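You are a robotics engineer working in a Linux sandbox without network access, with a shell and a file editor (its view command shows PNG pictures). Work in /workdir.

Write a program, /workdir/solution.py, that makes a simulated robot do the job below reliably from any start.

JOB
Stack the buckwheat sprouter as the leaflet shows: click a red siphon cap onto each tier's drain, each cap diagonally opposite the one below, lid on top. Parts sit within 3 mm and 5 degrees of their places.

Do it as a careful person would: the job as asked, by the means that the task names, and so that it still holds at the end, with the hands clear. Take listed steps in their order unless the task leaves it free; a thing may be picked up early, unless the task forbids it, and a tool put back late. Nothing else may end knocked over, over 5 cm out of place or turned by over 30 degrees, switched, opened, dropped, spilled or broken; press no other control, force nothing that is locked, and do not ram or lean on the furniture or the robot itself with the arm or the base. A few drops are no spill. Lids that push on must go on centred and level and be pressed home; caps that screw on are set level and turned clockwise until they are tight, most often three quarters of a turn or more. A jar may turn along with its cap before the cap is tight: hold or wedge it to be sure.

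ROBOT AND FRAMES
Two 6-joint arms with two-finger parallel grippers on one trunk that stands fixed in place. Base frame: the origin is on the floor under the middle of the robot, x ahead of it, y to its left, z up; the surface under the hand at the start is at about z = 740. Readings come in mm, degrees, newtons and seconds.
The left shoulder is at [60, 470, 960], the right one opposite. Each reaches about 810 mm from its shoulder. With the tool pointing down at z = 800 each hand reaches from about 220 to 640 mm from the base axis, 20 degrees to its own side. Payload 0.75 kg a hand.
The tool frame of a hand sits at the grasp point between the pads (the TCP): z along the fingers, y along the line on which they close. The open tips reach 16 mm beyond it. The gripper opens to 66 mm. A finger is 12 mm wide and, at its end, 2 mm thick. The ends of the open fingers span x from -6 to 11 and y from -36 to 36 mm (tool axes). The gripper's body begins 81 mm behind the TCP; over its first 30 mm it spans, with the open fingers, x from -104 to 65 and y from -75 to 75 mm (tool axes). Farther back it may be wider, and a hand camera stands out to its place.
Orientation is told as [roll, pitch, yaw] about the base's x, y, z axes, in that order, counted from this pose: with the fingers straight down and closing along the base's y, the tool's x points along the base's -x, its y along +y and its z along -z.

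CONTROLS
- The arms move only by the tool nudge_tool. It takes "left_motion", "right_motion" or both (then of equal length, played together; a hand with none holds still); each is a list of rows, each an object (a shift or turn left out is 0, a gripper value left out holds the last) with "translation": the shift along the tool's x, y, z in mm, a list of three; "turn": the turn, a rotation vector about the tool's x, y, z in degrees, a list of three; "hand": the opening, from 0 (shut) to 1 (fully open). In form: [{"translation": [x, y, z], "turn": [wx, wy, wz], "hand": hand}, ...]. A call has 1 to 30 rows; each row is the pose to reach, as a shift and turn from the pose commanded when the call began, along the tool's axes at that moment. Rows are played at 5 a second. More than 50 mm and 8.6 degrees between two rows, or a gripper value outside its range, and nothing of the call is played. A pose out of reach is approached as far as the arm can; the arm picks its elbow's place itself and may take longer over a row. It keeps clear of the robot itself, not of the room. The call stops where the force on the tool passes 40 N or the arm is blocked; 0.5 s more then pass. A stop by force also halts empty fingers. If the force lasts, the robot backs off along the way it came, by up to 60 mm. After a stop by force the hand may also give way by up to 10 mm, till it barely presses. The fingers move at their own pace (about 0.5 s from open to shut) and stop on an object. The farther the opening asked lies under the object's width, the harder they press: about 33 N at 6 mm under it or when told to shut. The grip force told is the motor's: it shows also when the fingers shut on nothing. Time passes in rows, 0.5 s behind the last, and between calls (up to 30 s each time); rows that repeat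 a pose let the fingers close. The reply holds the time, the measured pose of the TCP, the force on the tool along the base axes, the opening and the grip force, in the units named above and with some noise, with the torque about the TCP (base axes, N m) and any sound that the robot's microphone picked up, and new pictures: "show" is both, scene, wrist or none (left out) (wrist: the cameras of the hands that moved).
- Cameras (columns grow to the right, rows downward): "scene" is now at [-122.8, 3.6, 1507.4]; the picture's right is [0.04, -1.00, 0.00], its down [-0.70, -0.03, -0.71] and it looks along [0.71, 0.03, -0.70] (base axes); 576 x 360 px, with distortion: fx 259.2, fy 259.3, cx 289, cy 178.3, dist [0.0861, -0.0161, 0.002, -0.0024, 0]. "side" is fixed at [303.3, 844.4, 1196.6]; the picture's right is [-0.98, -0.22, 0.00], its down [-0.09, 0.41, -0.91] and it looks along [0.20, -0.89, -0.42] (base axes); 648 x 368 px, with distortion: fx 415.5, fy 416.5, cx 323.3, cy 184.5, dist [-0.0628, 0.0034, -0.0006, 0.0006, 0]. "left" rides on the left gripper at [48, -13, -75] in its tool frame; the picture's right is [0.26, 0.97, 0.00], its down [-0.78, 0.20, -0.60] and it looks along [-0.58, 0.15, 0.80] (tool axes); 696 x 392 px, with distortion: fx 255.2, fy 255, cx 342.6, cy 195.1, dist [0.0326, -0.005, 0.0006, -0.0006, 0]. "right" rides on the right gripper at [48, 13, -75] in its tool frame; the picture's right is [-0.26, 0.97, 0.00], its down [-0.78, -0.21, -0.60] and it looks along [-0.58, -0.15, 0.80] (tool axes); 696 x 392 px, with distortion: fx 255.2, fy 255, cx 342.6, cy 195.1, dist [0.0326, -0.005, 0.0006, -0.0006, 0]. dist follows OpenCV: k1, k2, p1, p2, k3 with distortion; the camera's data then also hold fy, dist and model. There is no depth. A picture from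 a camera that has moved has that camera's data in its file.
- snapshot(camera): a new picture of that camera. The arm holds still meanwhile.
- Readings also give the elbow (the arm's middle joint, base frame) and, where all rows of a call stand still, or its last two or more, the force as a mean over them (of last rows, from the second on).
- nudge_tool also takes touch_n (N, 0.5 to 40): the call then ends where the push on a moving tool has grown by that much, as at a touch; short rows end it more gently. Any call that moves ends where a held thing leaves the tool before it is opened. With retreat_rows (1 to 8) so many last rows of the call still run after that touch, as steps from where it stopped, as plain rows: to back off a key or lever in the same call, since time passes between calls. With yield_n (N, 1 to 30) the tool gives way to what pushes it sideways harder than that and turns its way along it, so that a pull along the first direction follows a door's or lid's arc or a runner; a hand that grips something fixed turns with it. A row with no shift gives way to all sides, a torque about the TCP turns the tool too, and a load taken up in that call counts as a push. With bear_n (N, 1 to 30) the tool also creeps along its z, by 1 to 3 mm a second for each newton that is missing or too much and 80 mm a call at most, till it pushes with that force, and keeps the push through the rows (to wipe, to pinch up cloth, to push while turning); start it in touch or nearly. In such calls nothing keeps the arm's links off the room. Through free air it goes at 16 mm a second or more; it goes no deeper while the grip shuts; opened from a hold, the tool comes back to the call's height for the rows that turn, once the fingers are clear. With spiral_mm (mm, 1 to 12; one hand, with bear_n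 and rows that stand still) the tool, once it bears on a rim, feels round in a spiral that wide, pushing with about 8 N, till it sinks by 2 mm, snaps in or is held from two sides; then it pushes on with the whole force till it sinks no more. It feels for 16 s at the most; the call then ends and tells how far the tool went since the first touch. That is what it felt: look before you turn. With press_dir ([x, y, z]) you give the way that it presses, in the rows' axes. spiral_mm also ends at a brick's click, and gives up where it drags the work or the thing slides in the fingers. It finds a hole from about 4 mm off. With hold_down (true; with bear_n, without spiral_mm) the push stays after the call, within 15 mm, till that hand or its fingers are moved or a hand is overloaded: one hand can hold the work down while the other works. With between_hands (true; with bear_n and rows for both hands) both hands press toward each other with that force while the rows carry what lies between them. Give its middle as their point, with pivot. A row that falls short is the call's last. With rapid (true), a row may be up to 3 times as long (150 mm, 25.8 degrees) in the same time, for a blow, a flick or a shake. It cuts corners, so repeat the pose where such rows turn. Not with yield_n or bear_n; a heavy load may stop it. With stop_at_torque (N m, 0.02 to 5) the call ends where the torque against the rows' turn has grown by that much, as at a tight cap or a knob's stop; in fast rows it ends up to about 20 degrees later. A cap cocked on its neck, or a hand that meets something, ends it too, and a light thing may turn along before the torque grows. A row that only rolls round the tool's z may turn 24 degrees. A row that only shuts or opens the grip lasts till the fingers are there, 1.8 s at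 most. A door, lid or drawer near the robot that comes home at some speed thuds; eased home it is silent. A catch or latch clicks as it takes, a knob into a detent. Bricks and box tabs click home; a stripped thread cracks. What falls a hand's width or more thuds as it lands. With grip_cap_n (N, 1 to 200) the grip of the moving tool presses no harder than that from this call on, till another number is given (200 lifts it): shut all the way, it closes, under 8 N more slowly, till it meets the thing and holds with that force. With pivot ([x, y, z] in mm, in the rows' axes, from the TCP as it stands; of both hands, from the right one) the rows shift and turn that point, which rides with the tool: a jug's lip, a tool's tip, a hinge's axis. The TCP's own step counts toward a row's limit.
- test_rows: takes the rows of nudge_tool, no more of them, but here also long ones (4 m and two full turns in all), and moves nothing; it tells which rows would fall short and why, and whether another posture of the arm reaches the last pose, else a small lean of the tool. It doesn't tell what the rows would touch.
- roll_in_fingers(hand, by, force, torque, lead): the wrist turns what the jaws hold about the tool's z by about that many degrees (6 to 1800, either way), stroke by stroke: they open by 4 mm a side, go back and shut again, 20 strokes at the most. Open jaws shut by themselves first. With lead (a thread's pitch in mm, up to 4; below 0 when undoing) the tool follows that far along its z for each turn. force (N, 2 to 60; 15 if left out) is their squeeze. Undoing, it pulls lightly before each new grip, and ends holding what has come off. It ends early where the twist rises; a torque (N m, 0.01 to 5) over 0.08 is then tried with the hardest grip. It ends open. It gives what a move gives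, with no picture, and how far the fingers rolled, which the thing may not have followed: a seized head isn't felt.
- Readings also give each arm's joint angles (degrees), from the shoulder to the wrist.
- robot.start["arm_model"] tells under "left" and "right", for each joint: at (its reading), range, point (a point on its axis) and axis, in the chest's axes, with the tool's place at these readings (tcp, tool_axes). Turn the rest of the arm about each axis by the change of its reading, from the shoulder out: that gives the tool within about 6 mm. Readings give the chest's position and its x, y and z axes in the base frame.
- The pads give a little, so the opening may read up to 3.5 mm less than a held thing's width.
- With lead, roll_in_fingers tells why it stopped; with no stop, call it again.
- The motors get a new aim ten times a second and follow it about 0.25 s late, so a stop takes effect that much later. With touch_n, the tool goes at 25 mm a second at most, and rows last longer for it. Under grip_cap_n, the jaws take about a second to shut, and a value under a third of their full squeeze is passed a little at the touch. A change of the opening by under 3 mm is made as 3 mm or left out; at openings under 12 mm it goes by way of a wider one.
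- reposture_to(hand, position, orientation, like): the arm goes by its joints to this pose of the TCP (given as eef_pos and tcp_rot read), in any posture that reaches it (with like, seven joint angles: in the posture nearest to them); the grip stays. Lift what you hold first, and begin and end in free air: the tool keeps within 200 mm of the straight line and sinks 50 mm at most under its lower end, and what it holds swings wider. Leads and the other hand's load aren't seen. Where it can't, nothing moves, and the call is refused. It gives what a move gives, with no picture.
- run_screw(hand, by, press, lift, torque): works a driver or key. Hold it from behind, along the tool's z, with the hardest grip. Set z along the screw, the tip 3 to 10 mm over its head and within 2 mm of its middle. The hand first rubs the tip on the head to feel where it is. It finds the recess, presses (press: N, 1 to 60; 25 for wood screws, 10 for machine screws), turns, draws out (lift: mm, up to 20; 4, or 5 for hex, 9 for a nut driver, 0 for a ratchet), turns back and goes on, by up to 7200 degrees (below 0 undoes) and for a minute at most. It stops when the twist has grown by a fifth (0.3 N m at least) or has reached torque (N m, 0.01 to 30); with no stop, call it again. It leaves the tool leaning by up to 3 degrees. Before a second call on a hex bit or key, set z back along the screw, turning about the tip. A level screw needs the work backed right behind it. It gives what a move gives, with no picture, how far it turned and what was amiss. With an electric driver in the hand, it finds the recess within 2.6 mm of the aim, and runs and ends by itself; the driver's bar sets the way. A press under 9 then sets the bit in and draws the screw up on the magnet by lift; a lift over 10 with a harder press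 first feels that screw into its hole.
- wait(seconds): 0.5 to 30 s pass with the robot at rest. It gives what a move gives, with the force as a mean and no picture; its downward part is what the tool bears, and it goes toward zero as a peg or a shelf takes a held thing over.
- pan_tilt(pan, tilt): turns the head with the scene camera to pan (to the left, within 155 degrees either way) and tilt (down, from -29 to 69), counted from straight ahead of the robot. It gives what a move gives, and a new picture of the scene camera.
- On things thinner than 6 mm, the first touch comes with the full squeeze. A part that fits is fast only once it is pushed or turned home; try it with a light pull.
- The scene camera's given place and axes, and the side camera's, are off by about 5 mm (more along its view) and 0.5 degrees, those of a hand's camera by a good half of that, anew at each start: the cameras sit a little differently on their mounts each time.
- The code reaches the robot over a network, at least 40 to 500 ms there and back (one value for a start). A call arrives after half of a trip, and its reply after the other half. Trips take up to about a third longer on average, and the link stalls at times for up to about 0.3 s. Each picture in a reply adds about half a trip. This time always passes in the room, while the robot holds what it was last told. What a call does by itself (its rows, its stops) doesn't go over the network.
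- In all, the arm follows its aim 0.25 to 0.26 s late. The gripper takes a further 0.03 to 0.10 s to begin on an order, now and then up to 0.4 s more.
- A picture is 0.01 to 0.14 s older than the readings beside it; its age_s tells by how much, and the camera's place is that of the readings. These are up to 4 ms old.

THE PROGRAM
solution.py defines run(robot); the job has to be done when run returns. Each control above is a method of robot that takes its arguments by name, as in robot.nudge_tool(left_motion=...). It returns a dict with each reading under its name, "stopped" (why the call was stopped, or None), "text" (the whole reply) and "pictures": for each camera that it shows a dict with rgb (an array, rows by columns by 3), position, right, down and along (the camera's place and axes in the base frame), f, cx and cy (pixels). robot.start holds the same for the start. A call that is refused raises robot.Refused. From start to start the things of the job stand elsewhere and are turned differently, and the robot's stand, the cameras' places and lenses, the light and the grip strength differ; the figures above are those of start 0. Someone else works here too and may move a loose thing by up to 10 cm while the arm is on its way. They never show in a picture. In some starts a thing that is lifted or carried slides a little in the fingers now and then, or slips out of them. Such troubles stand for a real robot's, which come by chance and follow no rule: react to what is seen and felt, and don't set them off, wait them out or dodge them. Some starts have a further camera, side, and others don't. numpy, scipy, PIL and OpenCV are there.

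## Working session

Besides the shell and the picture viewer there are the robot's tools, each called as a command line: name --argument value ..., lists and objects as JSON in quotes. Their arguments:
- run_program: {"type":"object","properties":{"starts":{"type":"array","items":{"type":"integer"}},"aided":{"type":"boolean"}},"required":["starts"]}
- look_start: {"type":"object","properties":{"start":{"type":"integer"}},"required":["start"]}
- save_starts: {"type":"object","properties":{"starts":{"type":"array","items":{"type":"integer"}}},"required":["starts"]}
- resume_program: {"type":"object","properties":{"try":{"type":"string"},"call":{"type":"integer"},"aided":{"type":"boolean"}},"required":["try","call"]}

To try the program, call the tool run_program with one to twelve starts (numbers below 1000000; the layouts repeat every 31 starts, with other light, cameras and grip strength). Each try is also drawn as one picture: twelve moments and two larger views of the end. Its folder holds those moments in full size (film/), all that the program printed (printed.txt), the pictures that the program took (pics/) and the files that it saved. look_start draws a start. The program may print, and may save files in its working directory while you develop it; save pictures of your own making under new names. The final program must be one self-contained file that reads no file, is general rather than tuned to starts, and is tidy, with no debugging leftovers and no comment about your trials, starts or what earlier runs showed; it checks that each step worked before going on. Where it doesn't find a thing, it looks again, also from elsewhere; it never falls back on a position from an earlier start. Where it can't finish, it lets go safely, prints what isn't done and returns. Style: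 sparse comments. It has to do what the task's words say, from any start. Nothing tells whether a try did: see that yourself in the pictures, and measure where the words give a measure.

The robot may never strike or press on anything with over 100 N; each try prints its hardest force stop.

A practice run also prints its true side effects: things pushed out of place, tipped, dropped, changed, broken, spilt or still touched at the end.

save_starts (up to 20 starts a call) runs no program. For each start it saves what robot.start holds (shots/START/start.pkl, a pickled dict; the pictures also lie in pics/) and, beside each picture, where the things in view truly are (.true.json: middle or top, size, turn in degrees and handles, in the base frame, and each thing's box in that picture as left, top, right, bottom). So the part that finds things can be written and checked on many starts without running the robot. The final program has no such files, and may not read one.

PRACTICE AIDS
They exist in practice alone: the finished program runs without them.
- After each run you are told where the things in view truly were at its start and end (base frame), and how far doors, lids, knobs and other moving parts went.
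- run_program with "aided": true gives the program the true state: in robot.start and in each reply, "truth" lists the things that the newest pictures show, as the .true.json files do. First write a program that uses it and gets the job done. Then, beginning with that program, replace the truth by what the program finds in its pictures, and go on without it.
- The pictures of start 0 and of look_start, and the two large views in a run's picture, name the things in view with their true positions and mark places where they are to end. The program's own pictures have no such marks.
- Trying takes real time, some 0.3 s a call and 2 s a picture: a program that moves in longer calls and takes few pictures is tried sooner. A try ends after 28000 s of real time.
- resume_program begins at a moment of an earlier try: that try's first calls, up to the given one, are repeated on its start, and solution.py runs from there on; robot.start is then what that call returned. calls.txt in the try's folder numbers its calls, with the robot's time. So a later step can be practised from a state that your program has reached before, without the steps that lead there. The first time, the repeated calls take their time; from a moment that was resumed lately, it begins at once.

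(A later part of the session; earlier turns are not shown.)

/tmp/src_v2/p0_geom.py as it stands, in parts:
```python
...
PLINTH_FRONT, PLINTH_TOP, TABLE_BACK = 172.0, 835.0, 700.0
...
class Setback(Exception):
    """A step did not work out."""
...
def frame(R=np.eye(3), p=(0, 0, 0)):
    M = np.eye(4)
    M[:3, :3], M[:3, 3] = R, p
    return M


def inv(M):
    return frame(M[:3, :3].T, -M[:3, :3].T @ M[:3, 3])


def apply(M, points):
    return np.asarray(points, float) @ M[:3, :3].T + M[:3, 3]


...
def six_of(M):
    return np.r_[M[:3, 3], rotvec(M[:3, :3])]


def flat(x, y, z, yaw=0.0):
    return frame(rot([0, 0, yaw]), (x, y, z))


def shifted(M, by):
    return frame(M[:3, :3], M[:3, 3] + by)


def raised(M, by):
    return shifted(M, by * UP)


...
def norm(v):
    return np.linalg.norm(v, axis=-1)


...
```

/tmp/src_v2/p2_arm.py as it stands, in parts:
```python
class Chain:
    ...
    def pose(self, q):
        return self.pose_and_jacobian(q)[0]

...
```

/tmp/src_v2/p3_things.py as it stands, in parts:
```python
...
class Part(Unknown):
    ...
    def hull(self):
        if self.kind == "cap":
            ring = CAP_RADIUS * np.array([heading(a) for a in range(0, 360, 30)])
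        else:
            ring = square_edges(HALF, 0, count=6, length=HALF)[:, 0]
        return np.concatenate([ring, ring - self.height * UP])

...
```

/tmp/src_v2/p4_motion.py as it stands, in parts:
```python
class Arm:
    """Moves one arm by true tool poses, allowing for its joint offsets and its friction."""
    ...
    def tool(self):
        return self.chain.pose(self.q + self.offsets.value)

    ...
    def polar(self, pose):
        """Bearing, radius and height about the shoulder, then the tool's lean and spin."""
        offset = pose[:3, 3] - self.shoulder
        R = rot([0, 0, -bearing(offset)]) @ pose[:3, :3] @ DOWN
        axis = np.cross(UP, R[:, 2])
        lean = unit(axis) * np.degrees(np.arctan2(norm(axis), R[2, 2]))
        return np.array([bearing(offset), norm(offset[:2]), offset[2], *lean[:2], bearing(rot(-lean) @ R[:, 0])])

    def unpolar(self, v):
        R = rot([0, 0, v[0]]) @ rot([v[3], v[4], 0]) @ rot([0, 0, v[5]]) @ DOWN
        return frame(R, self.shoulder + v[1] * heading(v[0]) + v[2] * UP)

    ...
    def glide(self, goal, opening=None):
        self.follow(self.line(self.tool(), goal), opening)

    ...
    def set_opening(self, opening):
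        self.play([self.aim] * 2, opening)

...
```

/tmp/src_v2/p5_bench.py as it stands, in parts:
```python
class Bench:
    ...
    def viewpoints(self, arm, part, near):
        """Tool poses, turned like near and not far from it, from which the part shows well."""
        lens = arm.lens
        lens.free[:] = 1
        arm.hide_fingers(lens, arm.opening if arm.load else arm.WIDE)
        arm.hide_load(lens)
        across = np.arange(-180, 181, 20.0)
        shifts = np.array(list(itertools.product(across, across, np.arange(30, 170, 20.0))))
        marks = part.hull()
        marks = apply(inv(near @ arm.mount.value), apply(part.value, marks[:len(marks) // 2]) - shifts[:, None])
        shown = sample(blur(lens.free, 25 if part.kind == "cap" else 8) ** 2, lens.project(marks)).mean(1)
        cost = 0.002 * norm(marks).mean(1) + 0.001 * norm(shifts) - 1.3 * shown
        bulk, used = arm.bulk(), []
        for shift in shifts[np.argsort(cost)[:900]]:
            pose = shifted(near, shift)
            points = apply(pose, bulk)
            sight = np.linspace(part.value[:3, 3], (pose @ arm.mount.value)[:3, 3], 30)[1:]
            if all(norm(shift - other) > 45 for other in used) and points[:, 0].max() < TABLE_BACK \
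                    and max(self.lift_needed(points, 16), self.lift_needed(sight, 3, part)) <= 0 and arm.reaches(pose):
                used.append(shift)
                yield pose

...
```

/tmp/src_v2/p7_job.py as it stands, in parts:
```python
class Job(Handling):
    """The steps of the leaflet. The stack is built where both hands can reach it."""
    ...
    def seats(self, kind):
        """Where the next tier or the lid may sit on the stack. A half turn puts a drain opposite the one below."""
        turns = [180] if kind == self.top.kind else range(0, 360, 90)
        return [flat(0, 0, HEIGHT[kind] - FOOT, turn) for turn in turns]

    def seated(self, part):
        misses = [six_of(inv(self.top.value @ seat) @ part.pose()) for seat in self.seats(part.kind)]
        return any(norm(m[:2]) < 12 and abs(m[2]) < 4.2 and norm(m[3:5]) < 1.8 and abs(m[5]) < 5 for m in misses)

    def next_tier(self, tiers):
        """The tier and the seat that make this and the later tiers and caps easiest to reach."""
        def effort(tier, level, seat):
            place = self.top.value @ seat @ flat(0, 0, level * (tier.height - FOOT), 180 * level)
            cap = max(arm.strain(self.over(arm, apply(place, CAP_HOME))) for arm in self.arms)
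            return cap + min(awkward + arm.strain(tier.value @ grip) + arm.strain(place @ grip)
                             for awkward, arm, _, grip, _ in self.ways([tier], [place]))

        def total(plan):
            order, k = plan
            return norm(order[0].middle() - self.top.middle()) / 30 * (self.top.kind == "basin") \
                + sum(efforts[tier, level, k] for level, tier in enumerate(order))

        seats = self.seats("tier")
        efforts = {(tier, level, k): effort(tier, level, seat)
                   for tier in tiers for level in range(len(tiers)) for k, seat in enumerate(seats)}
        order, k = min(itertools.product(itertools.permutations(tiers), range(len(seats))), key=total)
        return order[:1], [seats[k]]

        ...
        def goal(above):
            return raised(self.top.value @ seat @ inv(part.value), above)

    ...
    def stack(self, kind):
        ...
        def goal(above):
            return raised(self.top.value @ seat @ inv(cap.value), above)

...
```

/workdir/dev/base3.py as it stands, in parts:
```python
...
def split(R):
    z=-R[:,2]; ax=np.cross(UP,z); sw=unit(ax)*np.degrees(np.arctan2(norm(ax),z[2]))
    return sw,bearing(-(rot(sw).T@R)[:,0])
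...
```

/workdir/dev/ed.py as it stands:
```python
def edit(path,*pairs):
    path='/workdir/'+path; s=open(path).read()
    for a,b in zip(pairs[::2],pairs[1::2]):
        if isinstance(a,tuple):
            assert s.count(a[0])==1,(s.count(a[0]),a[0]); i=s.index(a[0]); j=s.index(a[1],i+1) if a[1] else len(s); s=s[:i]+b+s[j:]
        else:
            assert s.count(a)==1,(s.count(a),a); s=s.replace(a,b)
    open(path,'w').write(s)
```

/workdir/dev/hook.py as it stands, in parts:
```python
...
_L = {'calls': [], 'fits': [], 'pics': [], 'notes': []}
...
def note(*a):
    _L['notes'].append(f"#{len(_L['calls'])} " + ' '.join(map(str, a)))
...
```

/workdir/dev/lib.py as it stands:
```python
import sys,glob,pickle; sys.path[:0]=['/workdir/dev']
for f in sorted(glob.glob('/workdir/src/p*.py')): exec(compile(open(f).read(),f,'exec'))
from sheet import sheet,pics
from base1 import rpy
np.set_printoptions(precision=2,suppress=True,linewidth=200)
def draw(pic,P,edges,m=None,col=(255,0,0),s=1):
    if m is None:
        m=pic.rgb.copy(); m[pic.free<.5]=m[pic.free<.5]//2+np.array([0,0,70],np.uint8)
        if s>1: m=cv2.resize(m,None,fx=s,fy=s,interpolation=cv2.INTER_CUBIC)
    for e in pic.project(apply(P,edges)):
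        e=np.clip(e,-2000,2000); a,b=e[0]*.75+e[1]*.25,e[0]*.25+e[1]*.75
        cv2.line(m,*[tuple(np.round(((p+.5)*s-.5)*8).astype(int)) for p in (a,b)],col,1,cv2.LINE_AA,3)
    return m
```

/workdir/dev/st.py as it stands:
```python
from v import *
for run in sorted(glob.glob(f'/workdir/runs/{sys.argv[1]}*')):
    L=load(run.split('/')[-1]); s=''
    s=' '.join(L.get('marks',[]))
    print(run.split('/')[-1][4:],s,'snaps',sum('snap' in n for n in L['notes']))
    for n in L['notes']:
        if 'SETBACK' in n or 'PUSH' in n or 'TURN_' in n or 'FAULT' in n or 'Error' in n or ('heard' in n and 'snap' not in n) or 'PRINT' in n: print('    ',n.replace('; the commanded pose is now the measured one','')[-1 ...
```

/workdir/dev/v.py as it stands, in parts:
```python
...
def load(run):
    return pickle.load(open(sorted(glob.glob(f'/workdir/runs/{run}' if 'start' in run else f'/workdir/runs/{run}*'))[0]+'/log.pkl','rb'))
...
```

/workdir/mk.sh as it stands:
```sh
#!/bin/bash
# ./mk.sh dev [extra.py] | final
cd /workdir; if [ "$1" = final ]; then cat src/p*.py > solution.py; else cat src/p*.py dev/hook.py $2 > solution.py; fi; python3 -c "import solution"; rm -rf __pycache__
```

View /tmp/a.png

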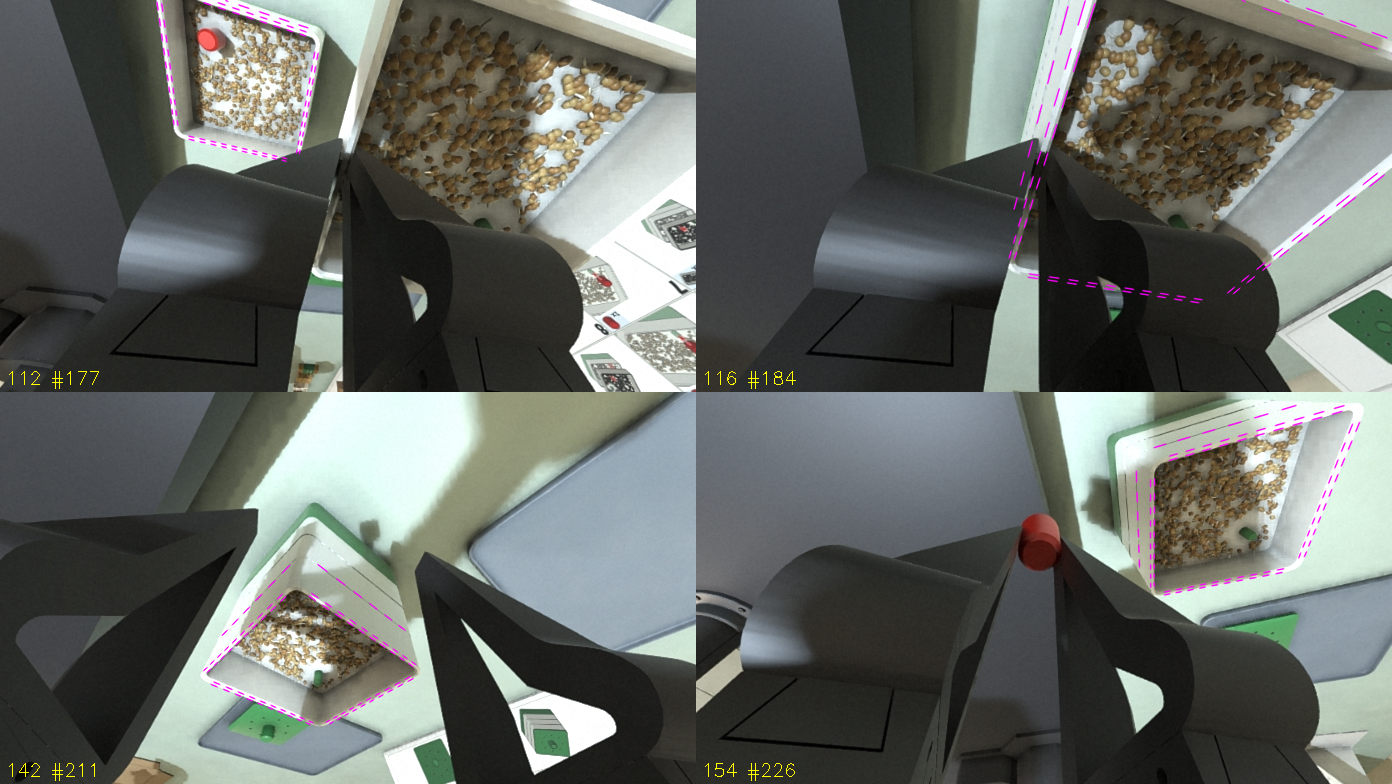

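```bash
cd /workdir/dev && cat > /tmp/e.py <<'EOF'
from ed import edit
edit('src/p7_job.py',('    def seated(self, part):','    def next_tier'),'''    def seated(self, part):
        """Whether the part sits down in the stack. Caught on the rim, it leans, or it stands high and askew."""
        for seat in self.seats(part.kind):
            miss = np.abs(six_of(inv(self.top.value @ seat) @ part.pose()))
            askew = miss[:2].min() > 2 or miss[5] > 2
            if norm(miss[:2]) < 12 and miss[2] < (4 if askew else 7) and norm(miss[3:5]) < 1.8 and miss[5] < 5:
                return True
        return False

''')
EOF
PYTHONPATH=. python3 /tmp/e.py
python3 - <<'EOF' > /tmp/fp.txt
from v import *
d={}
for r in sorted(glob.glob('/workdir/runs/01[4-8]_start*')):
    try: s=load(r.split('/')[-1])['start']
    except Exception as e: continue
    d[int(r.split('start')[1])]=[round(x) for x in s['left_eef_pos']+s['right_eef_pos']]
print('_FP =',d)
EOF
cat /tmp/fp.txt | cut -c1-400
cat > fault_base.py <<'EOF'


# ---- own fault injection (development only) ----
_count = collections.Counter()
def _due(when, kind):
    _count[when, kind] += 1
    return _L['plan'].get((when, kind, _count[when, kind]))
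def _drop(job, arm, f):
    note('FAULT drop', arm.load.kind, f); goal = shifted(arm.tool(), np.array(f.get('by', (0, 0, 0)), float))
    if 'to' in f: goal = frame(goal[:3, :3], f['to'](job))
    if 'lean' in f:
        v = arm.polar(goal); v[3:5] += f['lean']; goal = arm.unpolar(v)
    if 'to' in f: _tr(job, arm, goal)
    else: arm.glide(goal)
    arm.set_opening(arm.opening + 25); arm.glide(raised(arm.tool(), 25)); arm.set_opening(0)
    raise Setback('injected')
_tk = Job.take
def _take(s, arm, part, grip):
    f = _due('moved', part.kind)
    if f: note('FAULT moved', part.kind, f); part.value = shifted(part.value, -np.array([f[0], f[1], 0.])) @ flat(0, 0, 0, f[2])
    _tk(s, arm, part, grip)
    f = _due('lift', part.kind)
    if f: _drop(s, arm, f)
    f = _due('stackmoved', part.kind)
    if f: note('FAULT stack moved', part.kind, f); s.top.value = shifted(s.top.value, -np.array([f[0], f[1], 0.])) @ flat(0, 0, 0, f[2])
Job.take = _take
_tr = Job.travel
_lk = Job.look
def _look(s, arm, part, near=None):
    r = _lk(s, arm, part, near)
    f = arm.load and _due('view', arm.load.kind)
    if f: _drop(s, arm, f)
    return r
Job.look = _look
_se = Arm.settle
def _settle(s, goal, *a):
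    _L['bias'] = None
    if s.load:
        f = _due('over', s.load.kind)
        if f: _drop(_L['job'], s, f)
        f = _due('bias', s.load.kind)
        if f:
            note('FAULT bias', s.load.kind, f); c = frame(p=(goal @ s.load.value)[:3, 3]); _L['bias'] = c @ flat(f[0], f[1], 0, f[2]) @ inv(c); goal = _L['bias'] @ goal; _L['blind'] = len(f) > 3
    _se(s, goal, *a)
Arm.settle = _settle
_lo = Arm.lower
def _lower(s, goal): _lo(s, goal if _L.get('bias') is None or not s.load else _L['bias'] @ goal)
Arm.lower = _lower
_sd = Job.seated
def _seated(s, p): return _sd(s, p) | _L.pop('blind', False)
Job.seated = _seated
_run2 = run
def run(robot):
    me = np.array(robot.start['left_eef_pos'] + robot.start['right_eef_pos'])
    _L['plan'] = _PLANS[min(_PLANS, key=lambda k: norm(me - _FP[k]))]
    _run2(robot)
EOF
cat /tmp/fp.txt >> fault_base.py
cat > plans.py <<'EOF'
_PLANS = {
 14: {('lift','cap',1): dict(lean=(0,-50)), ('bias','tier',2): (6,0,0), ('bias','lid',1): (6,6,0), ('moved','cap',3): (-70,40,0)},
 17: {('bias','tier',1): (6,6,0,'blind'), ('bias','tier',3): (0,0,7), ('moved','lid',1): (-80,30,0), ('over','cap',3): dict(by=(-30,30,-10))},
 19: {('moved','basin',1): (-60,60,20), ('moved','tier',1): (-90,0,0), ('stackmoved','cap',1): (30,80,0), ('stackmoved','tier',2): (0,-90,10), ('lift','lid',1): dict(by=(-50,40,0)), ('bias','cap',2): (6,0,0)},
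 22: {('view','cap',1): dict(by=(0,0,-20)), ('over','tier',2): dict(by=(12,10,0)), ('bias','lid',1): (0,7,0,'blind')},
}
EOF
cd .. && ./mk.sh dev "dev/fault_base.py dev/plans.py"
```

```text
_FP = {0: [346, 234, 1055, 340, -95, 993], 1: [375, 184, 1003, 338, -107, 1034], 2: [323, 145, 1031, 317, -158, 1072], 5: [372, 192, 996, 331, -124, 1004], 10: [375, 186, 1021, 324, -142, 1012], 11: [401, 300, 1015, 352, -34, 954], 12: [316, 161, 1076, 324, -144, 1024], 13: [367, 200, 1001, 286, -46, 1042], 3: [328, 134, 989, 331, -127, 1014], 4: [330, 128, 991, 267, -113, 1072], 6: [339, 101, 993
```

run_program --starts '[14,17,19,22]' --aided true

```text
start 14: the program ran to its end; ended at 681 s after 318 calls; force stops 0; side effects: none; picture: runs/019_start14/film.png
truly, at the start (base frame, mm): sprouting tier middle [485.0, 240.0, 763.0], turned 0.0 degrees; sprouting tier middle [630.0, 265.0, 763.0], turned -90.0 degrees; sprouting tier middle [618.0, -300.0, 763.0], turned 179.0 degrees; sprouter lid middle [473.0, -287.0, 760.0], turned -91.0 degrees; sprouter drip basin middle [483.0, 41.0, 758.0], turned 51.0 degrees; siphon cap middle [455.0, 370.0, 753.0], turned -90.0 degrees; siphon cap middle [510.0, 370.0, 753.0], turned -90.0 degrees; siphon cap middle [471.0, -402.0, 753.0], turned -91.0 degrees; sprouter parts tray middle [555.0, 285.0, 745.0], turned -90.0 degrees; sprouter fittings tray middle [542.0, -328.0, 745.0], turned -91.0 degrees
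truly, at the end (base frame, mm): sprouting tier middle [305.0, 2.0, 789.0], turned -179.0 degrees; sprouting tier middle [306.0, 2.0, 821.0], turned 1.0 degrees; sprouting tier middle [307.0, 2.0, 853.0], turned -179.0 degrees; sprouter lid middle [307.0, 1.0, 882.0], turned 1.0 degrees; sprouter drip basin middle [305.0, 1.0, 758.0], turned 91.0 degrees; siphon cap middle [277.0, -29.0, 853.0], turned -149.0 degrees; siphon cap middle [336.0, 33.0, 821.0], turned -150.0 degrees; siphon cap middle [276.0, -29.0, 789.0], turned -2.0 degrees; brown gift box lid flap middle [315.0, -639.0, 741.0], turned to 0.0 degrees (shut 90.0, open 0.0); brown gift box left lid wing middle [215.0, -732.0, 741.0], turned to 0.0 degrees (shut 90.0, open 0.0); brown gift box lid middle [315.0, -735.0, 741.0], turned to 0.0 degrees (shut 90.0, open 0.0); brown gift box right lid wing middle [416.0, -732.0, 741.0], turned to 0.0 degrees (shut 90.0, open 0.0); brown gift box back wall middle [315.0, -836.0, 741.0], turned to -0.0 degrees (shut 90.0, open 0.0); brown gift box left back ear middle [205.0, -836.0, 741.0], turned to 0.0 degrees (shut 90.0, open 0.0); sprouter fittings tray middle [542.0, -328.0, 745.0], turned -91.0 degrees; granola bar middle [510.0, -770.0, 748.0], turned -87.0 degrees
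truly, parts that move: brown gift box lid flap turns from 90 (shut) to 0 (open) degrees: 0 at the start, 0 to 0 on the way, 0 at the end; brown gift box left lid wing turns from 90 (shut) to 0 (open) degrees: 0 at the start, 0 to 0 on the way, 0 at the end; brown gift box lid turns from 90 (shut) to 0 (open) degrees: 0 at the start, 0 to 0 on the way, 0 at the end; brown gift box right lid wing turns from 90 (shut) to 0 (open) degrees: 0 at the start, 0 to 0 on the way, 0 at the end; brown gift box back wall turns from 90 (shut) to 0 (open) degrees: -0 at the start, -0 to -0 on the way, -0 at the end; brown gift box left back ear turns from 90 (shut) to 0 (open) degrees: 0 at the start, 0 to 0 on the way, 0 at the end; brown gift box right back ear turns from 90 (shut) to 0 (open) degrees: 0 at the start, 0 to 0 on the way, 0 at the end
The sprouter is stacked.

start 17: the program ran to its end; ended at 586 s after 274 calls; force stops 0; side effects: none; picture: runs/019_start17/film.png
truly, at the start (base frame, mm): sprouting tier middle [484.0, 205.0, 763.0], turned 0.0 degrees; sprouting tier middle [629.0, 229.0, 763.0], turned -90.0 degrees; sprouting tier middle [601.0, -298.0, 763.0], turned 180.0 degrees; sprouter lid middle [456.0, -288.0, 760.0], turned -90.0 degrees; sprouter drip basin middle [579.0, -49.0, 758.0], turned 44.0 degrees; siphon cap middle [454.0, 335.0, 753.0], turned -90.0 degrees; siphon cap middle [509.0, 335.0, 753.0], turned -90.0 degrees; siphon cap middle [456.0, -403.0, 753.0], turned -90.0 degrees; sprouter parts tray middle [554.0, 249.0, 745.0], turned -90.0 degrees; sprouter fittings tray middle [526.0, -328.0, 745.0], turned -90.0 degrees
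truly, at the end (base frame, mm): sprouting tier middle [301.0, 4.0, 789.0], turned -90.0 degrees; sprouting tier middle [302.0, 4.0, 853.0], turned -90.0 degrees; sprouting tier middle [301.0, 5.0, 821.0], turned 90.0 degrees; sprouter lid middle [456.0, -288.0, 760.0], turned -90.0 degrees; sprouter drip basin middle [301.0, 3.0, 758.0], turned 0.0 degrees; siphon cap middle [271.0, 35.0, 821.0], turned -120.0 degrees; siphon cap middle [254.0, 19.0, 851.0], turned 2.0 degrees; siphon cap middle [331.0, -26.0, 789.0], turned -31.0 degrees; brown gift box lid flap middle [315.0, -639.0, 741.0], turned to 0.0 degrees (shut 90.0, open 0.0); brown gift box left lid wing middle [215.0, -732.0, 741.0], turned to 0.0 degrees (shut 90.0, open 0.0); brown gift box lid middle [315.0, -735.0, 741.0], turned to 0.0 degrees (shut 90.0, open 0.0); brown gift box right lid wing middle [415.0, -732.0, 741.0], turned to 0.0 degrees (shut 90.0, open 0.0); brown gift box back wall middle [315.0, -836.0, 741.0], turned to -0.0 degrees (shut 90.0, open 0.0); sprouter fittings tray middle [526.0, -328.0, 745.0], turned -90.0 degrees; brown gift box left back ear middle [205.0, -836.0, 741.0], turned to 0.0 degrees (shut 90.0, open 0.0); granola bar middle [510.0, -770.0, 748.0], turned -87.0 degrees
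truly, parts that move: brown gift box lid flap turns from 90 (shut) to 0 (open) degrees: 0 at the start, 0 to 0 on the way, 0 at the end; brown gift box left lid wing turns from 90 (shut) to 0 (open) degrees: 0 at the start, 0 to 0 on the way, 0 at the end; brown gift box lid turns from 90 (shut) to 0 (open) degrees: 0 at the start, 0 to 0 on the way, 0 at the end; brown gift box right lid wing turns from 90 (shut) to 0 (open) degrees: 0 at the start, 0 to 0 on the way, 0 at the end; brown gift box back wall turns from 90 (shut) to 0 (open) degrees: -0 at the start, -0 to -0 on the way, -0 at the end; brown gift box left back ear turns from 90 (shut) to 0 (open) degrees: 0 at the start, 0 to 0 on the way, 0 at the end; brown gift box right back ear turns from 90 (shut) to 0 (open) degrees: 0 at the start, 0 to 0 on the way, 0 at the end
Not done: top cap, lid (no hand can get at the fallen cap).

start 19: the program ran to its end; ended at 665 s after 299 calls; force stops 0; side effects: none; picture: runs/019_start19/film.png
truly, at the start (base frame, mm): sprouting tier middle [485.0, 340.0, 763.0], turned 0.0 degrees; sprouting tier middle [630.0, 365.0, 763.0], turned -90.0 degrees; sprouting tier middle [598.0, -260.0, 763.0], turned 166.0 degrees; sprouter lid middle [460.0, -216.0, 760.0], turned -104.0 degrees; sprouter drip basin middle [591.0, 63.0, 758.0], turned 136.0 degrees; siphon cap middle [455.0, 470.0, 753.0], turned -90.0 degrees; siphon cap middle [510.0, 470.0, 753.0], turned -90.0 degrees; siphon cap middle [432.0, -328.0, 753.0], turned -104.0 degrees; sprouter parts tray middle [555.0, 385.0, 745.0], turned -90.0 degrees; sprouter fittings tray middle [518.0, -272.0, 745.0], turned -104.0 degrees
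truly, at the end (base frame, mm): sprouting tier middle [296.0, -1.0, 821.0], turned -1.0 degrees; sprouting tier middle [297.0, -2.0, 853.0], turned 179.0 degrees; sprouting tier middle [296.0, -1.0, 789.0], turned 179.0 degrees; sprouter lid middle [297.0, -1.0, 882.0], turned -91.0 degrees; sprouter drip basin middle [296.0, -1.0, 758.0], turned 178.0 degrees; siphon cap middle [265.0, -30.0, 789.0], turned -150.0 degrees; siphon cap middle [326.0, 29.0, 821.0], turned -150.0 degrees; siphon cap middle [266.0, -31.0, 853.0], turned -74.0 degrees; brown gift box lid flap middle [315.0, -539.0, 741.0], turned to 0.0 degrees (shut 90.0, open 0.0); brown gift box left lid wing middle [215.0, -632.0, 741.0], turned to 0.0 degrees (shut 90.0, open 0.0); brown gift box lid middle [315.0, -635.0, 741.0], turned to 0.0 degrees (shut 90.0, open 0.0); brown gift box right lid wing middle [415.0, -632.0, 741.0], turned to 0.0 degrees (shut 90.0, open 0.0); brown gift box back wall middle [315.0, -736.0, 741.0], turned to -0.0 degrees (shut 90.0, open 0.0); brown gift box left back ear middle [205.0, -736.0, 741.0], turned to 0.0 degrees (shut 90.0, open 0.0); brown gift box right back ear middle [425.0, -736.0, 741.0], turned to 0.0 degrees (shut 90.0, open 0.0); granola bar middle [510.0, -670.0, 748.0], turned -87.0 degrees
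truly, parts that move: brown gift box lid flap turns from 90 (shut) to 0 (open) degrees: 0 at the start, 0 to 0 on the way, 0 at the end; brown gift box lid turns from 90 (shut) to 0 (open) degrees: 0 at the start, 0 to 0 on the way, 0 at the end; brown gift box left lid wing turns from 90 (shut) to 0 (open) degrees: 0 at the start, 0 to 0 on the way, 0 at the end; brown gift box right lid wing turns from 90 (shut) to 0 (open) degrees: 0 at the start, 0 to 0 on the way, 0 at the end; brown gift box back wall turns from 90 (shut) to 0 (open) degrees: -0 at the start, -0 to -0 on the way, -0 at the end; brown gift box left back ear turns from 90 (shut) to 0 (open) degrees: 0 at the start, 0 to 0 on the way, 0 at the end; brown gift box right back ear turns from 90 (shut) to 0 (open) degrees: 0 at the start, 0 to 0 on the way, 0 at the end
The sprouter is stacked.

start 22: the program ran to its end; ended at 1968 s after 678 calls; force stops 0; side effects: sprouter siphon0 is still touched; picture: runs/019_start22/film.png
truly, at the start (base frame, mm): sprouting tier middle [483.0, 180.0, 763.0], turned 1.0 degrees; sprouting tier middle [628.0, 207.0, 763.0], turned -89.0 degrees; sprouting tier middle [588.0, -319.0, 763.0], turned 168.0 degrees; sprouter lid middle [448.0, -278.0, 760.0], turned -102.0 degrees; sprouter drip basin middle [591.0, -84.0, 758.0], turned 168.0 degrees; siphon cap middle [451.0, 309.0, 753.0], turned -89.0 degrees; siphon cap middle [506.0, 310.0, 753.0], turned -89.0 degrees; siphon cap middle [424.0, -390.0, 753.0], turned -102.0 degrees; sprouter fittings tray middle [508.0, -332.0, 745.0], turned -102.0 degrees; sprouter parts tray middle [552.0, 226.0, 745.0], turned -89.0 degrees
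truly, at the end (base frame, mm): sprouting tier middle [304.0, 2.0, 789.0], turned -179.0 degrees; sprouting tier middle [305.0, 1.0, 821.0], turned 0.0 degrees; sprouting tier middle [305.0, 1.0, 853.0], turned -180.0 degrees; sprouter lid middle [448.0, -278.0, 760.0], turned -102.0 degrees; sprouter drip basin middle [305.0, 2.0, 758.0], turned -90.0 degrees; siphon cap middle [155.0, -87.0, 842.0], turned -119.0 degrees; siphon cap middle [335.0, 31.0, 821.0], turned -119.0 degrees; siphon cap middle [275.0, -28.0, 789.0], turned -42.0 degrees; brown gift box lid flap middle [315.0, -639.0, 741.0], turned to 0.0 degrees (shut 90.0, open 0.0); brown gift box left lid wing middle [215.0, -732.0, 741.0], turned to 0.0 degrees (shut 90.0, open 0.0); brown gift box lid middle [315.0, -735.0, 741.0], turned to 0.0 degrees (shut 90.0, open 0.0); brown gift box right lid wing middle [416.0, -732.0, 741.0], turned to 0.0 degrees (shut 90.0, open 0.0); sprouter fittings tray middle [508.0, -332.0, 745.0], turned -102.0 degrees; brown gift box back wall middle [315.0, -836.0, 741.0], turned to -0.0 degrees (shut 90.0, open 0.0); brown gift box left back ear middle [205.0, -836.0, 741.0], turned to 0.0 degrees (shut 90.0, open 0.0); granola bar middle [510.0, -770.0, 748.0], turned -87.0 degrees
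truly, parts that move: brown gift box lid flap turns from 90 (shut) to 0 (open) degrees: 0 at the start, 0 to 0 on the way, 0 at the end; brown gift box left lid wing turns from 90 (shut) to 0 (open) degrees: 0 at the start, 0 to 0 on the way, 0 at the end; brown gift box lid turns from 90 (shut) to 0 (open) degrees: 0 at the start, 0 to 0 on the way, 0 at the end; brown gift box right lid wing turns from 90 (shut) to 0 (open) degrees: 0 at the start, 0 to 0 on the way, 0 at the end; brown gift box back wall turns from 90 (shut) to 0 (open) degrees: -0 at the start, -0 to -0 on the way, -0 at the end; brown gift box left back ear turns from 90 (shut) to 0 (open) degrees: 0 at the start, 0 to 0 on the way, 0 at the end; brown gift box right back ear turns from 90 (shut) to 0 (open) degrees: 0 at the start, 0 to 0 on the way, 0 at the end
Not done: top cap, lid (no cap is in sight).
```

```bash
cd /workdir/dev && python3 st.py 019
```

```text
start14 t1 =1 c-39 c11 c5 c1 =-0 t-1 =-0 c6 c1 =-0 t1 =1 c7 c-0 =-0 l7! l1 =1 snaps 3
     #99 FAULT drop cap {'lean': (0, -50)}
     #99 SETBACK the right arm cannot reach [ 480. -403.  798.]
     #173 FAULT bias tier (6, 0, 0)
     #184 FAULT moved cap (-70, 40, 0)
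     #188 SETBACK the cap is not where it was
     #294 FAULT bias lid (6, 6, 0)
start17 t8! =7! =7! =7! t1 =1 c4 c0 =-0 t6! t1 =-0 c4 c-0 =-0 t1 =1 snaps 2
     #78 FAULT bias tier (6, 6, 0, 'blind')
     #91 SETBACK the tier does not sit down in the stack
     #167 FAULT bias tier (0, 0, 7)
     #256 FAULT drop cap {'by': (-30, 30, -10)}
     #260 SETBACK injected
     #270 TURN_CAP
     #270 SETBACK no hand can get at the fallen cap
     #274 TURN_CAP
     #274 SETBACK no hand can get at the fallen cap
     #274 TURN_CAP
     #274 SETBACK no hand can get at the fallen cap
     #274 TURN_CAP
     #274 SETBACK no hand can get at the fallen cap
     #274 TURN_CAP
     #274 SETBACK no hand can get at the fallen cap
     #274 TURN_CAP
     #274 SETBACK no hand can get at the fallen cap
     #274 SETBACK no hand can get at the fallen cap
start19 t2 =2 c8 c-0 =-0 t-1 =-2 c10 c5 c0 =0 t2 =2 c4 c1 =-0 l1 =0 snaps 3
     #44 FAULT moved basin (-60, 60, 20)
     #46 SETBACK the basin has moved
     #82 FAULT moved tier (-90, 0, 0)
     #119 FAULT stack moved cap (30, 80, 0)
     #149 FAULT stack moved tier (0, -90, 10)
     #176 FAULT bias cap (6, 0, 0)
     #261 FAULT drop lid {'by': (-50, 40, 0)}
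     #265 SETBACK injected
start22 t1 =2 c6 c2 =-0 =5! t2 =2 c4 c0 =0 t1 =-0 snaps 2
     #95 SETBACK the fingers missed the cap
     #114 FAULT drop cap {'by': (0, 0, -20)}
     #118 SETBACK injected
     #272 FAULT drop tier {'by': (12, 10, 0)}
     #276 SETBACK injected
     #459 SETBACK no cap is in sight
     #495 SETBACK no cap is in sight
     #531 SETBACK no cap is in sight
     #567 SETBACK no cap is in sight
     #603 SETBACK no cap is in sight
     #639 SETBACK no cap is in sight
     #675 SETBACK no cap is in sight
     #675 SETBACK no cap is in sight
```

```bash
cd /workdir && awk '/FIT_CAP/{n++} n>=1' runs/019_start22/notes.txt | head -22 | cut -c1-190; grep "inspect cap" runs/019_start22/notes.txt | head -5| cut -c1-190; cd dev; python3 v.py 019_start22 c 90 95
```

```text
#87 FIT_CAP
#87 easiest left cap [447.3 310.8 752.4] from [ -22.  422. -195.   -0.   -0.   -8.] to [ -67.  548. -158.   -0.   -0.    8.]
#89   fit58 cap e sup 0.66 seen 1.00 chi 0.7 [ 0.8 -0.2  1.1  0.  -0.  -0. ]
#91   fit60 cap e sup 0.73 seen 1.00 chi 0.4 [ 0.  -0.2 -0.3 -0.   0.  -0. ]
#95 SETBACK the fingers missed the cap
#98 FIT_CAP
#102 inspect cap True [456.9 232.5 752. ] lean 0 ax 106 true [460.0, 231.0, 753.0] y-89.0 t0
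#102 easiest left cap [456.9 232.5 752. ] from [ -31.  466. -195.   -0.   -0.    1.] to [ -67.  548. -158.   -0.   -0.    8.]
#104   fit66 cap e sup 0.66 seen 1.00 chi 0.3 [-0.1 -0.2  0.4 -0.  -0.   0. ]
#106   fit68 cap e sup 0.71 seen 1.00 chi 0.5 [-0.1 -0.2 -0.  -0.   0.  -0. ]
#111   fit70 cap* e sup 0.76 seen 0.45 chi 0.4 [ 0.4 -0.1 -0.2  0.  -0.2 -0. ]
#114   fit72 cap* e sup 0.79 seen 0.45 chi 0.3 [ 0.1 -0.  -0.2  0.1 -0.1  0. ]
#114   fit74 tier s sup 0.76 seen 1.00 chi 1.6 [-1.9 -1.9 -1.7 -0.4  0.1 -0. ]
#114 FAULT drop cap {'by': (0, 0, -20)}
#118 SETBACK injected
#118 UNLOAD
#123 FIT_CAP
#134 inspect cap False [ 183.3 -101.1  750.9] lean 0 ax 0 true [155.0, -87.0, 842.0] y-119.0 t0
#134 SURVEY
#148 inspect cap False [ 584.7 -320.1  762.2] lean 0 ax -31 true [424.0, -390.0, 753.0] y-102.0 t0
#161 inspect cap False [624.  209.7 763.7] lean 0 ax 1 true [506.0, 310.0, 753.0] y-89.0 t0
#171 inspect cap False [303.    0.5 788.6] lean 0 ax -31 true [155.0, -87.0, 842.0] y-119.0 t0
#18 inspect cap True [445.8 309.9 751.8] lean 0 ax 95 true [451.0, 309.0, 753.0] y-89.0 t0
#22 inspect cap True [500.7 310.8 752. ] lean 0 ax 27 true [506.0, 310.0, 753.0] y-89.0 t0
#39 inspect cap True [ 422.4 -392.   752.7] lean 0 ax 31 true [424.0, -390.0, 753.0] y-102.0 t0
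#102 inspect cap True [456.9 232.5 752. ] lean 0 ax 106 true [460.0, 231.0, 753.0] y-89.0 t0
#134 inspect cap False [ 183.3 -101.1  750.9] lean 0 ax 0 true [155.0, -87.0, 842.0] y-119.0 t0
90 nudge l 4 246.0 [455.7, 303.4, 803.6] [2.5, -1.9, -35.6] F [4.0, -1.1, -1.0] o 65.9 0.0 
91 nudge l 1 247.0 [455.6, 303.4, 803.6] [2.6, -1.9, -35.6] F [3.2, -0.2, -1.4] o 65.9 0.1 
92 nudge l 4 248.8 [454.6, 302.9, 793.2] [2.3, -1.9, -35.8] F [2.1, 0.2, -1.4] o 27.8 0.1 
93 nudge l 5 250.6 [454.0, 303.7, 767.6] [2.4, -1.8, -35.8] F [-3.5, 1.6, -0.7] o 27.8 0.1 
94 nudge l 2 252.1 [453.9, 302.9, 767.8] [2.2, -1.9, -35.8] F [-0.7, 0.5, 0.0] o 0.0 21.1 
95 nudge l 2 253.6 [454.3, 303.0, 768.0] [2.3, -1.9, -35.8] F [-1.8, 1.7, -0.2] o 28.1 0.1 
```

```bash
cd /workdir/dev && cat > /tmp/e.py <<'EOF'
from ed import edit
edit('src/p5_bench.py','''        bulk, used = arm.bulk(), []
''','''        if arm.load:
            front = apply(near @ arm.load.value, arm.load.hull())[:, 0].min() + shifts[:, 0]
            cost += 0.4 * (front < PLINTH_FRONT + 15)
        bulk, used = arm.bulk(), []
''')
EOF
PYTHONPATH=. python3 /tmp/e.py
cat > plans.py <<'EOF'
_PLANS = {
 14: {('lift','cap',1): dict(lean=(45,0), by=(0,0,10)), ('lift','cap',4): dict(lean=(-45,0), by=(0,0,10)), ('bias','lid',1): (0,7,0,'blind')},
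 17: {('view','tier',1): dict(), ('lift','cap',1): dict(to=lambda j: (300,180,800), lean=(0,40)), ('moved','lid',1): (-80,30,0), ('view','lid',1): dict()},
 22: {('view','cap',1): dict(by=(0,0,0)), ('view','tier',3): dict(), ('over','lid',1): dict(by=(15,-10,0))},
}
EOF
cd .. && ./mk.sh dev "dev/fault_base.py dev/plans.py"
```

```text
(no output)
```

run_program --starts '[14,17,22]' --aided true

```text
start 14: the program ran to its end; ended at 756 s after 360 calls; force stops 0; side effects: none; picture: runs/020_start14/film.png
truly, at the start (base frame, mm): sprouting tier middle [485.0, 240.0, 763.0], turned 0.0 degrees; sprouting tier middle [630.0, 265.0, 763.0], turned -90.0 degrees; sprouting tier middle [618.0, -300.0, 763.0], turned 179.0 degrees; sprouter lid middle [473.0, -287.0, 760.0], turned -91.0 degrees; sprouter drip basin middle [483.0, 41.0, 758.0], turned 51.0 degrees; siphon cap middle [455.0, 370.0, 753.0], turned -90.0 degrees; siphon cap middle [510.0, 370.0, 753.0], turned -90.0 degrees; siphon cap middle [471.0, -402.0, 753.0], turned -91.0 degrees; sprouter parts tray middle [555.0, 285.0, 745.0], turned -90.0 degrees; sprouter fittings tray middle [542.0, -328.0, 745.0], turned -91.0 degrees
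truly, at the end (base frame, mm): sprouting tier middle [298.0, 1.0, 789.0], turned 180.0 degrees; sprouting tier middle [298.0, 1.0, 821.0], turned -1.0 degrees; sprouting tier middle [298.0, 0.0, 853.0], turned 179.0 degrees; sprouter lid middle [298.0, 1.0, 882.0], turned -1.0 degrees; sprouter drip basin middle [298.0, 1.0, 758.0], turned 90.0 degrees; siphon cap middle [329.0, 30.0, 821.0], turned -148.0 degrees; siphon cap middle [268.0, -29.0, 789.0], turned 65.0 degrees; brown gift box lid flap middle [315.0, -639.0, 741.0], turned to 0.0 degrees (shut 90.0, open 0.0); brown gift box left lid wing middle [215.0, -732.0, 741.0], turned to 0.0 degrees (shut 90.0, open 0.0); brown gift box lid middle [315.0, -735.0, 741.0], turned to 0.0 degrees (shut 90.0, open 0.0); brown gift box right lid wing middle [416.0, -732.0, 741.0], turned to 0.0 degrees (shut 90.0, open 0.0); brown gift box back wall middle [315.0, -836.0, 741.0], turned to -0.0 degrees (shut 90.0, open 0.0); brown gift box left back ear middle [205.0, -836.0, 741.0], turned to 0.0 degrees (shut 90.0, open 0.0); sprouter fittings tray middle [542.0, -326.0, 745.0], turned -92.0 degrees; granola bar middle [510.0, -770.0, 748.0], turned -87.0 degrees; brown gift box right back ear middle [426.0, -836.0, 741.0], turned to 0.0 degrees (shut 90.0, open 0.0)
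truly, parts that move: brown gift box lid flap turns from 90 (shut) to 0 (open) degrees: 0 at the start, 0 to 0 on the way, 0 at the end; brown gift box left lid wing turns from 90 (shut) to 0 (open) degrees: 0 at the start, 0 to 0 on the way, 0 at the end; brown gift box lid turns from 90 (shut) to 0 (open) degrees: 0 at the start, 0 to 0 on the way, 0 at the end; brown gift box right lid wing turns from 90 (shut) to 0 (open) degrees: 0 at the start, 0 to 0 on the way, 0 at the end; brown gift box back wall turns from 90 (shut) to 0 (open) degrees: -0 at the start, -0 to -0 on the way, -0 at the end; brown gift box left back ear turns from 90 (shut) to 0 (open) degrees: 0 at the start, 0 to 0 on the way, 0 at the end; brown gift box right back ear turns from 90 (shut) to 0 (open) degrees: 0 at the start, 0 to 0 on the way, 0 at the end
The sprouter is stacked.

start 17: the program crashed; ended at 604 s after 293 calls; force stops 0; side effects: none; picture: runs/020_start17/film.png
truly, at the start (base frame, mm): sprouting tier middle [484.0, 205.0, 763.0], turned 0.0 degrees; sprouting tier middle [629.0, 229.0, 763.0], turned -90.0 degrees; sprouting tier middle [601.0, -298.0, 763.0], turned 180.0 degrees; sprouter lid middle [456.0, -288.0, 760.0], turned -90.0 degrees; sprouter drip basin middle [579.0, -49.0, 758.0], turned 44.0 degrees; siphon cap middle [454.0, 335.0, 753.0], turned -90.0 degrees; siphon cap middle [509.0, 335.0, 753.0], turned -90.0 degrees; siphon cap middle [456.0, -403.0, 753.0], turned -90.0 degrees; sprouter parts tray middle [554.0, 249.0, 745.0], turned -90.0 degrees; sprouter fittings tray middle [526.0, -328.0, 745.0], turned -90.0 degrees
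truly, at the end (base frame, mm): sprouting tier middle [300.0, 1.0, 789.0], turned -90.0 degrees; sprouting tier middle [298.0, 1.0, 853.0], turned -90.0 degrees; sprouting tier middle [299.0, 1.0, 821.0], turned 90.0 degrees; sprouter lid middle [298.0, 1.0, 882.0], turned 1.0 degrees; sprouter drip basin middle [300.0, 2.0, 758.0], turned 1.0 degrees; siphon cap middle [269.0, 31.0, 821.0], turned -121.0 degrees; siphon cap middle [328.0, -29.0, 853.0], turned -90.0 degrees; siphon cap middle [330.0, -29.0, 789.0], turned -2.0 degrees; brown gift box lid flap middle [315.0, -639.0, 741.0], turned to 0.0 degrees (shut 90.0, open 0.0); brown gift box left lid wing middle [215.0, -732.0, 741.0], turned to 0.0 degrees (shut 90.0, open 0.0); brown gift box lid middle [315.0, -735.0, 741.0], turned to 0.0 degrees (shut 90.0, open 0.0); brown gift box right lid wing middle [415.0, -732.0, 741.0], turned to 0.0 degrees (shut 90.0, open 0.0); brown gift box back wall middle [315.0, -836.0, 741.0], turned to -0.0 degrees (shut 90.0, open 0.0); sprouter fittings tray middle [526.0, -328.0, 745.0], turned -90.0 degrees; brown gift box left back ear middle [205.0, -836.0, 741.0], turned to 0.0 degrees (shut 90.0, open 0.0); granola bar middle [510.0, -770.0, 748.0], turned -87.0 degrees
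truly, parts that move: brown gift box lid flap turns from 90 (shut) to 0 (open) degrees: 0 at the start, 0 to 0 on the way, 0 at the end; brown gift box left lid wing turns from 90 (shut) to 0 (open) degrees: 0 at the start, 0 to 0 on the way, 0 at the end; brown gift box lid turns from 90 (shut) to 0 (open) degrees: 0 at the start, 0 to 0 on the way, 0 at the end; brown gift box right lid wing turns from 90 (shut) to 0 (open) degrees: 0 at the start, 0 to 0 on the way, 0 at the end; brown gift box back wall turns from 90 (shut) to 0 (open) degrees: -0 at the start, -0 to -0 on the way, -0 at the end; brown gift box left back ear turns from 90 (shut) to 0 (open) degrees: 0 at the start, 0 to 0 on the way, 0 at the end; brown gift box right back ear turns from 90 (shut) to 0 (open) degrees: 0 at the start, 0 to 0 on the way, 0 at the end
The sprouter is stacked.
Traceback (most recent call last):
  File "solution.py", line 1591, in run
    _run2(robot)
    ~~~~~^^^^^^^
  File "solution.py", line 1535, in run
    open('notes.txt', 'w').write('\n'.join(_L['notes']) + '\n'); pickle.dump(_L, open('log.pkl', 'wb'))
                                                                 ~~~~~~~~~~~^^^^^^^^^^^^^^^^^^^^^^^^^^^
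_pickle.PicklingError: Can't pickle <function <lambda> at 0x7fd04c66cae0>: import of module '<run_path>' failed

start 22: the program ran to its end; ended at 554 s after 226 calls; force stops 0; side effects: none; picture: runs/020_start22/film.png
truly, at the start (base frame, mm): sprouting tier middle [483.0, 180.0, 763.0], turned 1.0 degrees; sprouting tier middle [628.0, 207.0, 763.0], turned -89.0 degrees; sprouting tier middle [588.0, -319.0, 763.0], turned 168.0 degrees; sprouter lid middle [448.0, -278.0, 760.0], turned -102.0 degrees; sprouter drip basin middle [591.0, -84.0, 758.0], turned 168.0 degrees; siphon cap middle [451.0, 309.0, 753.0], turned -89.0 degrees; siphon cap middle [506.0, 310.0, 753.0], turned -89.0 degrees; siphon cap middle [424.0, -390.0, 753.0], turned -102.0 degrees; sprouter fittings tray middle [508.0, -332.0, 745.0], turned -102.0 degrees; sprouter parts tray middle [552.0, 226.0, 745.0], turned -89.0 degrees
truly, at the end (base frame, mm): sprouting tier middle [305.0, 4.0, 789.0], turned -179.0 degrees; sprouting tier middle [305.0, 4.0, 821.0], turned 1.0 degrees; sprouting tier middle [304.0, 4.0, 853.0], turned -179.0 degrees; sprouter lid middle [448.0, -278.0, 760.0], turned -102.0 degrees; sprouter drip basin middle [305.0, 3.0, 758.0], turned -89.0 degrees; siphon cap middle [216.0, -68.0, 749.0], turned -119.0 degrees; siphon cap middle [334.0, 35.0, 821.0], turned -120.0 degrees; siphon cap middle [275.0, -27.0, 789.0], turned -42.0 degrees; brown gift box lid flap middle [315.0, -639.0, 741.0], turned to 0.0 degrees (shut 90.0, open 0.0); brown gift box left lid wing middle [215.0, -732.0, 741.0], turned to 0.0 degrees (shut 90.0, open 0.0); brown gift box lid middle [315.0, -735.0, 741.0], turned to 0.0 degrees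 (shut 90.0, open 0.0); brown gift box right lid wing middle [416.0, -732.0, 741.0], turned to 0.0 degrees (shut 90.0, open 0.0); sprouter fittings tray middle [508.0, -332.0, 745.0], turned -102.0 degrees; brown gift box back wall middle [315.0, -836.0, 741.0], turned to -0.0 degrees (shut 90.0, open 0.0); brown gift box left back ear middle [205.0, -836.0, 741.0], turned to 0.0 degrees (shut 90.0, open 0.0); granola bar middle [510.0, -770.0, 748.0], turned -87.0 degrees
truly, parts that move: brown gift box lid flap turns from 90 (shut) to 0 (open) degrees: 0 at the start, 0 to 0 on the way, 0 at the end; brown gift box left lid wing turns from 90 (shut) to 0 (open) degrees: 0 at the start, 0 to 0 on the way, 0 at the end; brown gift box lid turns from 90 (shut) to 0 (open) degrees: 0 at the start, 0 to 0 on the way, 0 at the end; brown gift box right lid wing turns from 90 (shut) to 0 (open) degrees: 0 at the start, 0 to 0 on the way, 0 at the end; brown gift box back wall turns from 90 (shut) to 0 (open) degrees: -0 at the start, -0 to -0 on the way, -0 at the end; brown gift box left back ear turns from 90 (shut) to 0 (open) degrees: 0 at the start, 0 to 0 on the way, 0 at the end; brown gift box right back ear turns from 90 (shut) to 0 (open) degrees: 0 at the start, 0 to 0 on the way, 0 at the end
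Not done: top cap, lid (no hand can bring the cap to the stack).
```

```bash
cd /workdir/dev && python3 st.py 020 | uniq -f1
```

```text
start14 t0 =1 c-36 c3 c1 =-0 t0 =-0 c4 c1 =0 t0 =0 c6 c0 =-0 l4! =4! =4! =4! l0 =1 snaps 3
     #97 FAULT drop cap {'lean': (45, 0), 'by': (0, 0, 10)}
     #101 SETBACK injected
     #109 TURN_CAP
     #194 FAULT drop cap {'lean': (-45, 0), 'by': (0, 0, 10)}
     #198 SETBACK injected
     #309 FAULT bias lid (0, 7, 0, 'blind')
     #322 SETBACK the lid does not sit down in the stack
Traceback (most recent call last):
  File "/workdir/dev/st.py", line 3, in <module>
    L=load(run.split('/')[-1]); s=''
  File "/workdir/dev/v.py", line 3, in load
    return pickle.load(open(sorted(glob.glob(f'/workdir/runs/{run}' if 'start' in run else f'/workdir/runs/{run}*'))[0]+'/log.pkl','rb'))
           ~~~~~~~~~~~^^^^^^^^^^^^^^^^^^^^^^^^^^^^^^^^^^^^^^^^^^^^^^^^^^^^^^^^^^^^^^^^^^^^^^^^^^^^^^^^^^^^^^^^^^^^^^^^^^^^^^^^^^^^^^^^^^^
EOFError: Ran out of input
```

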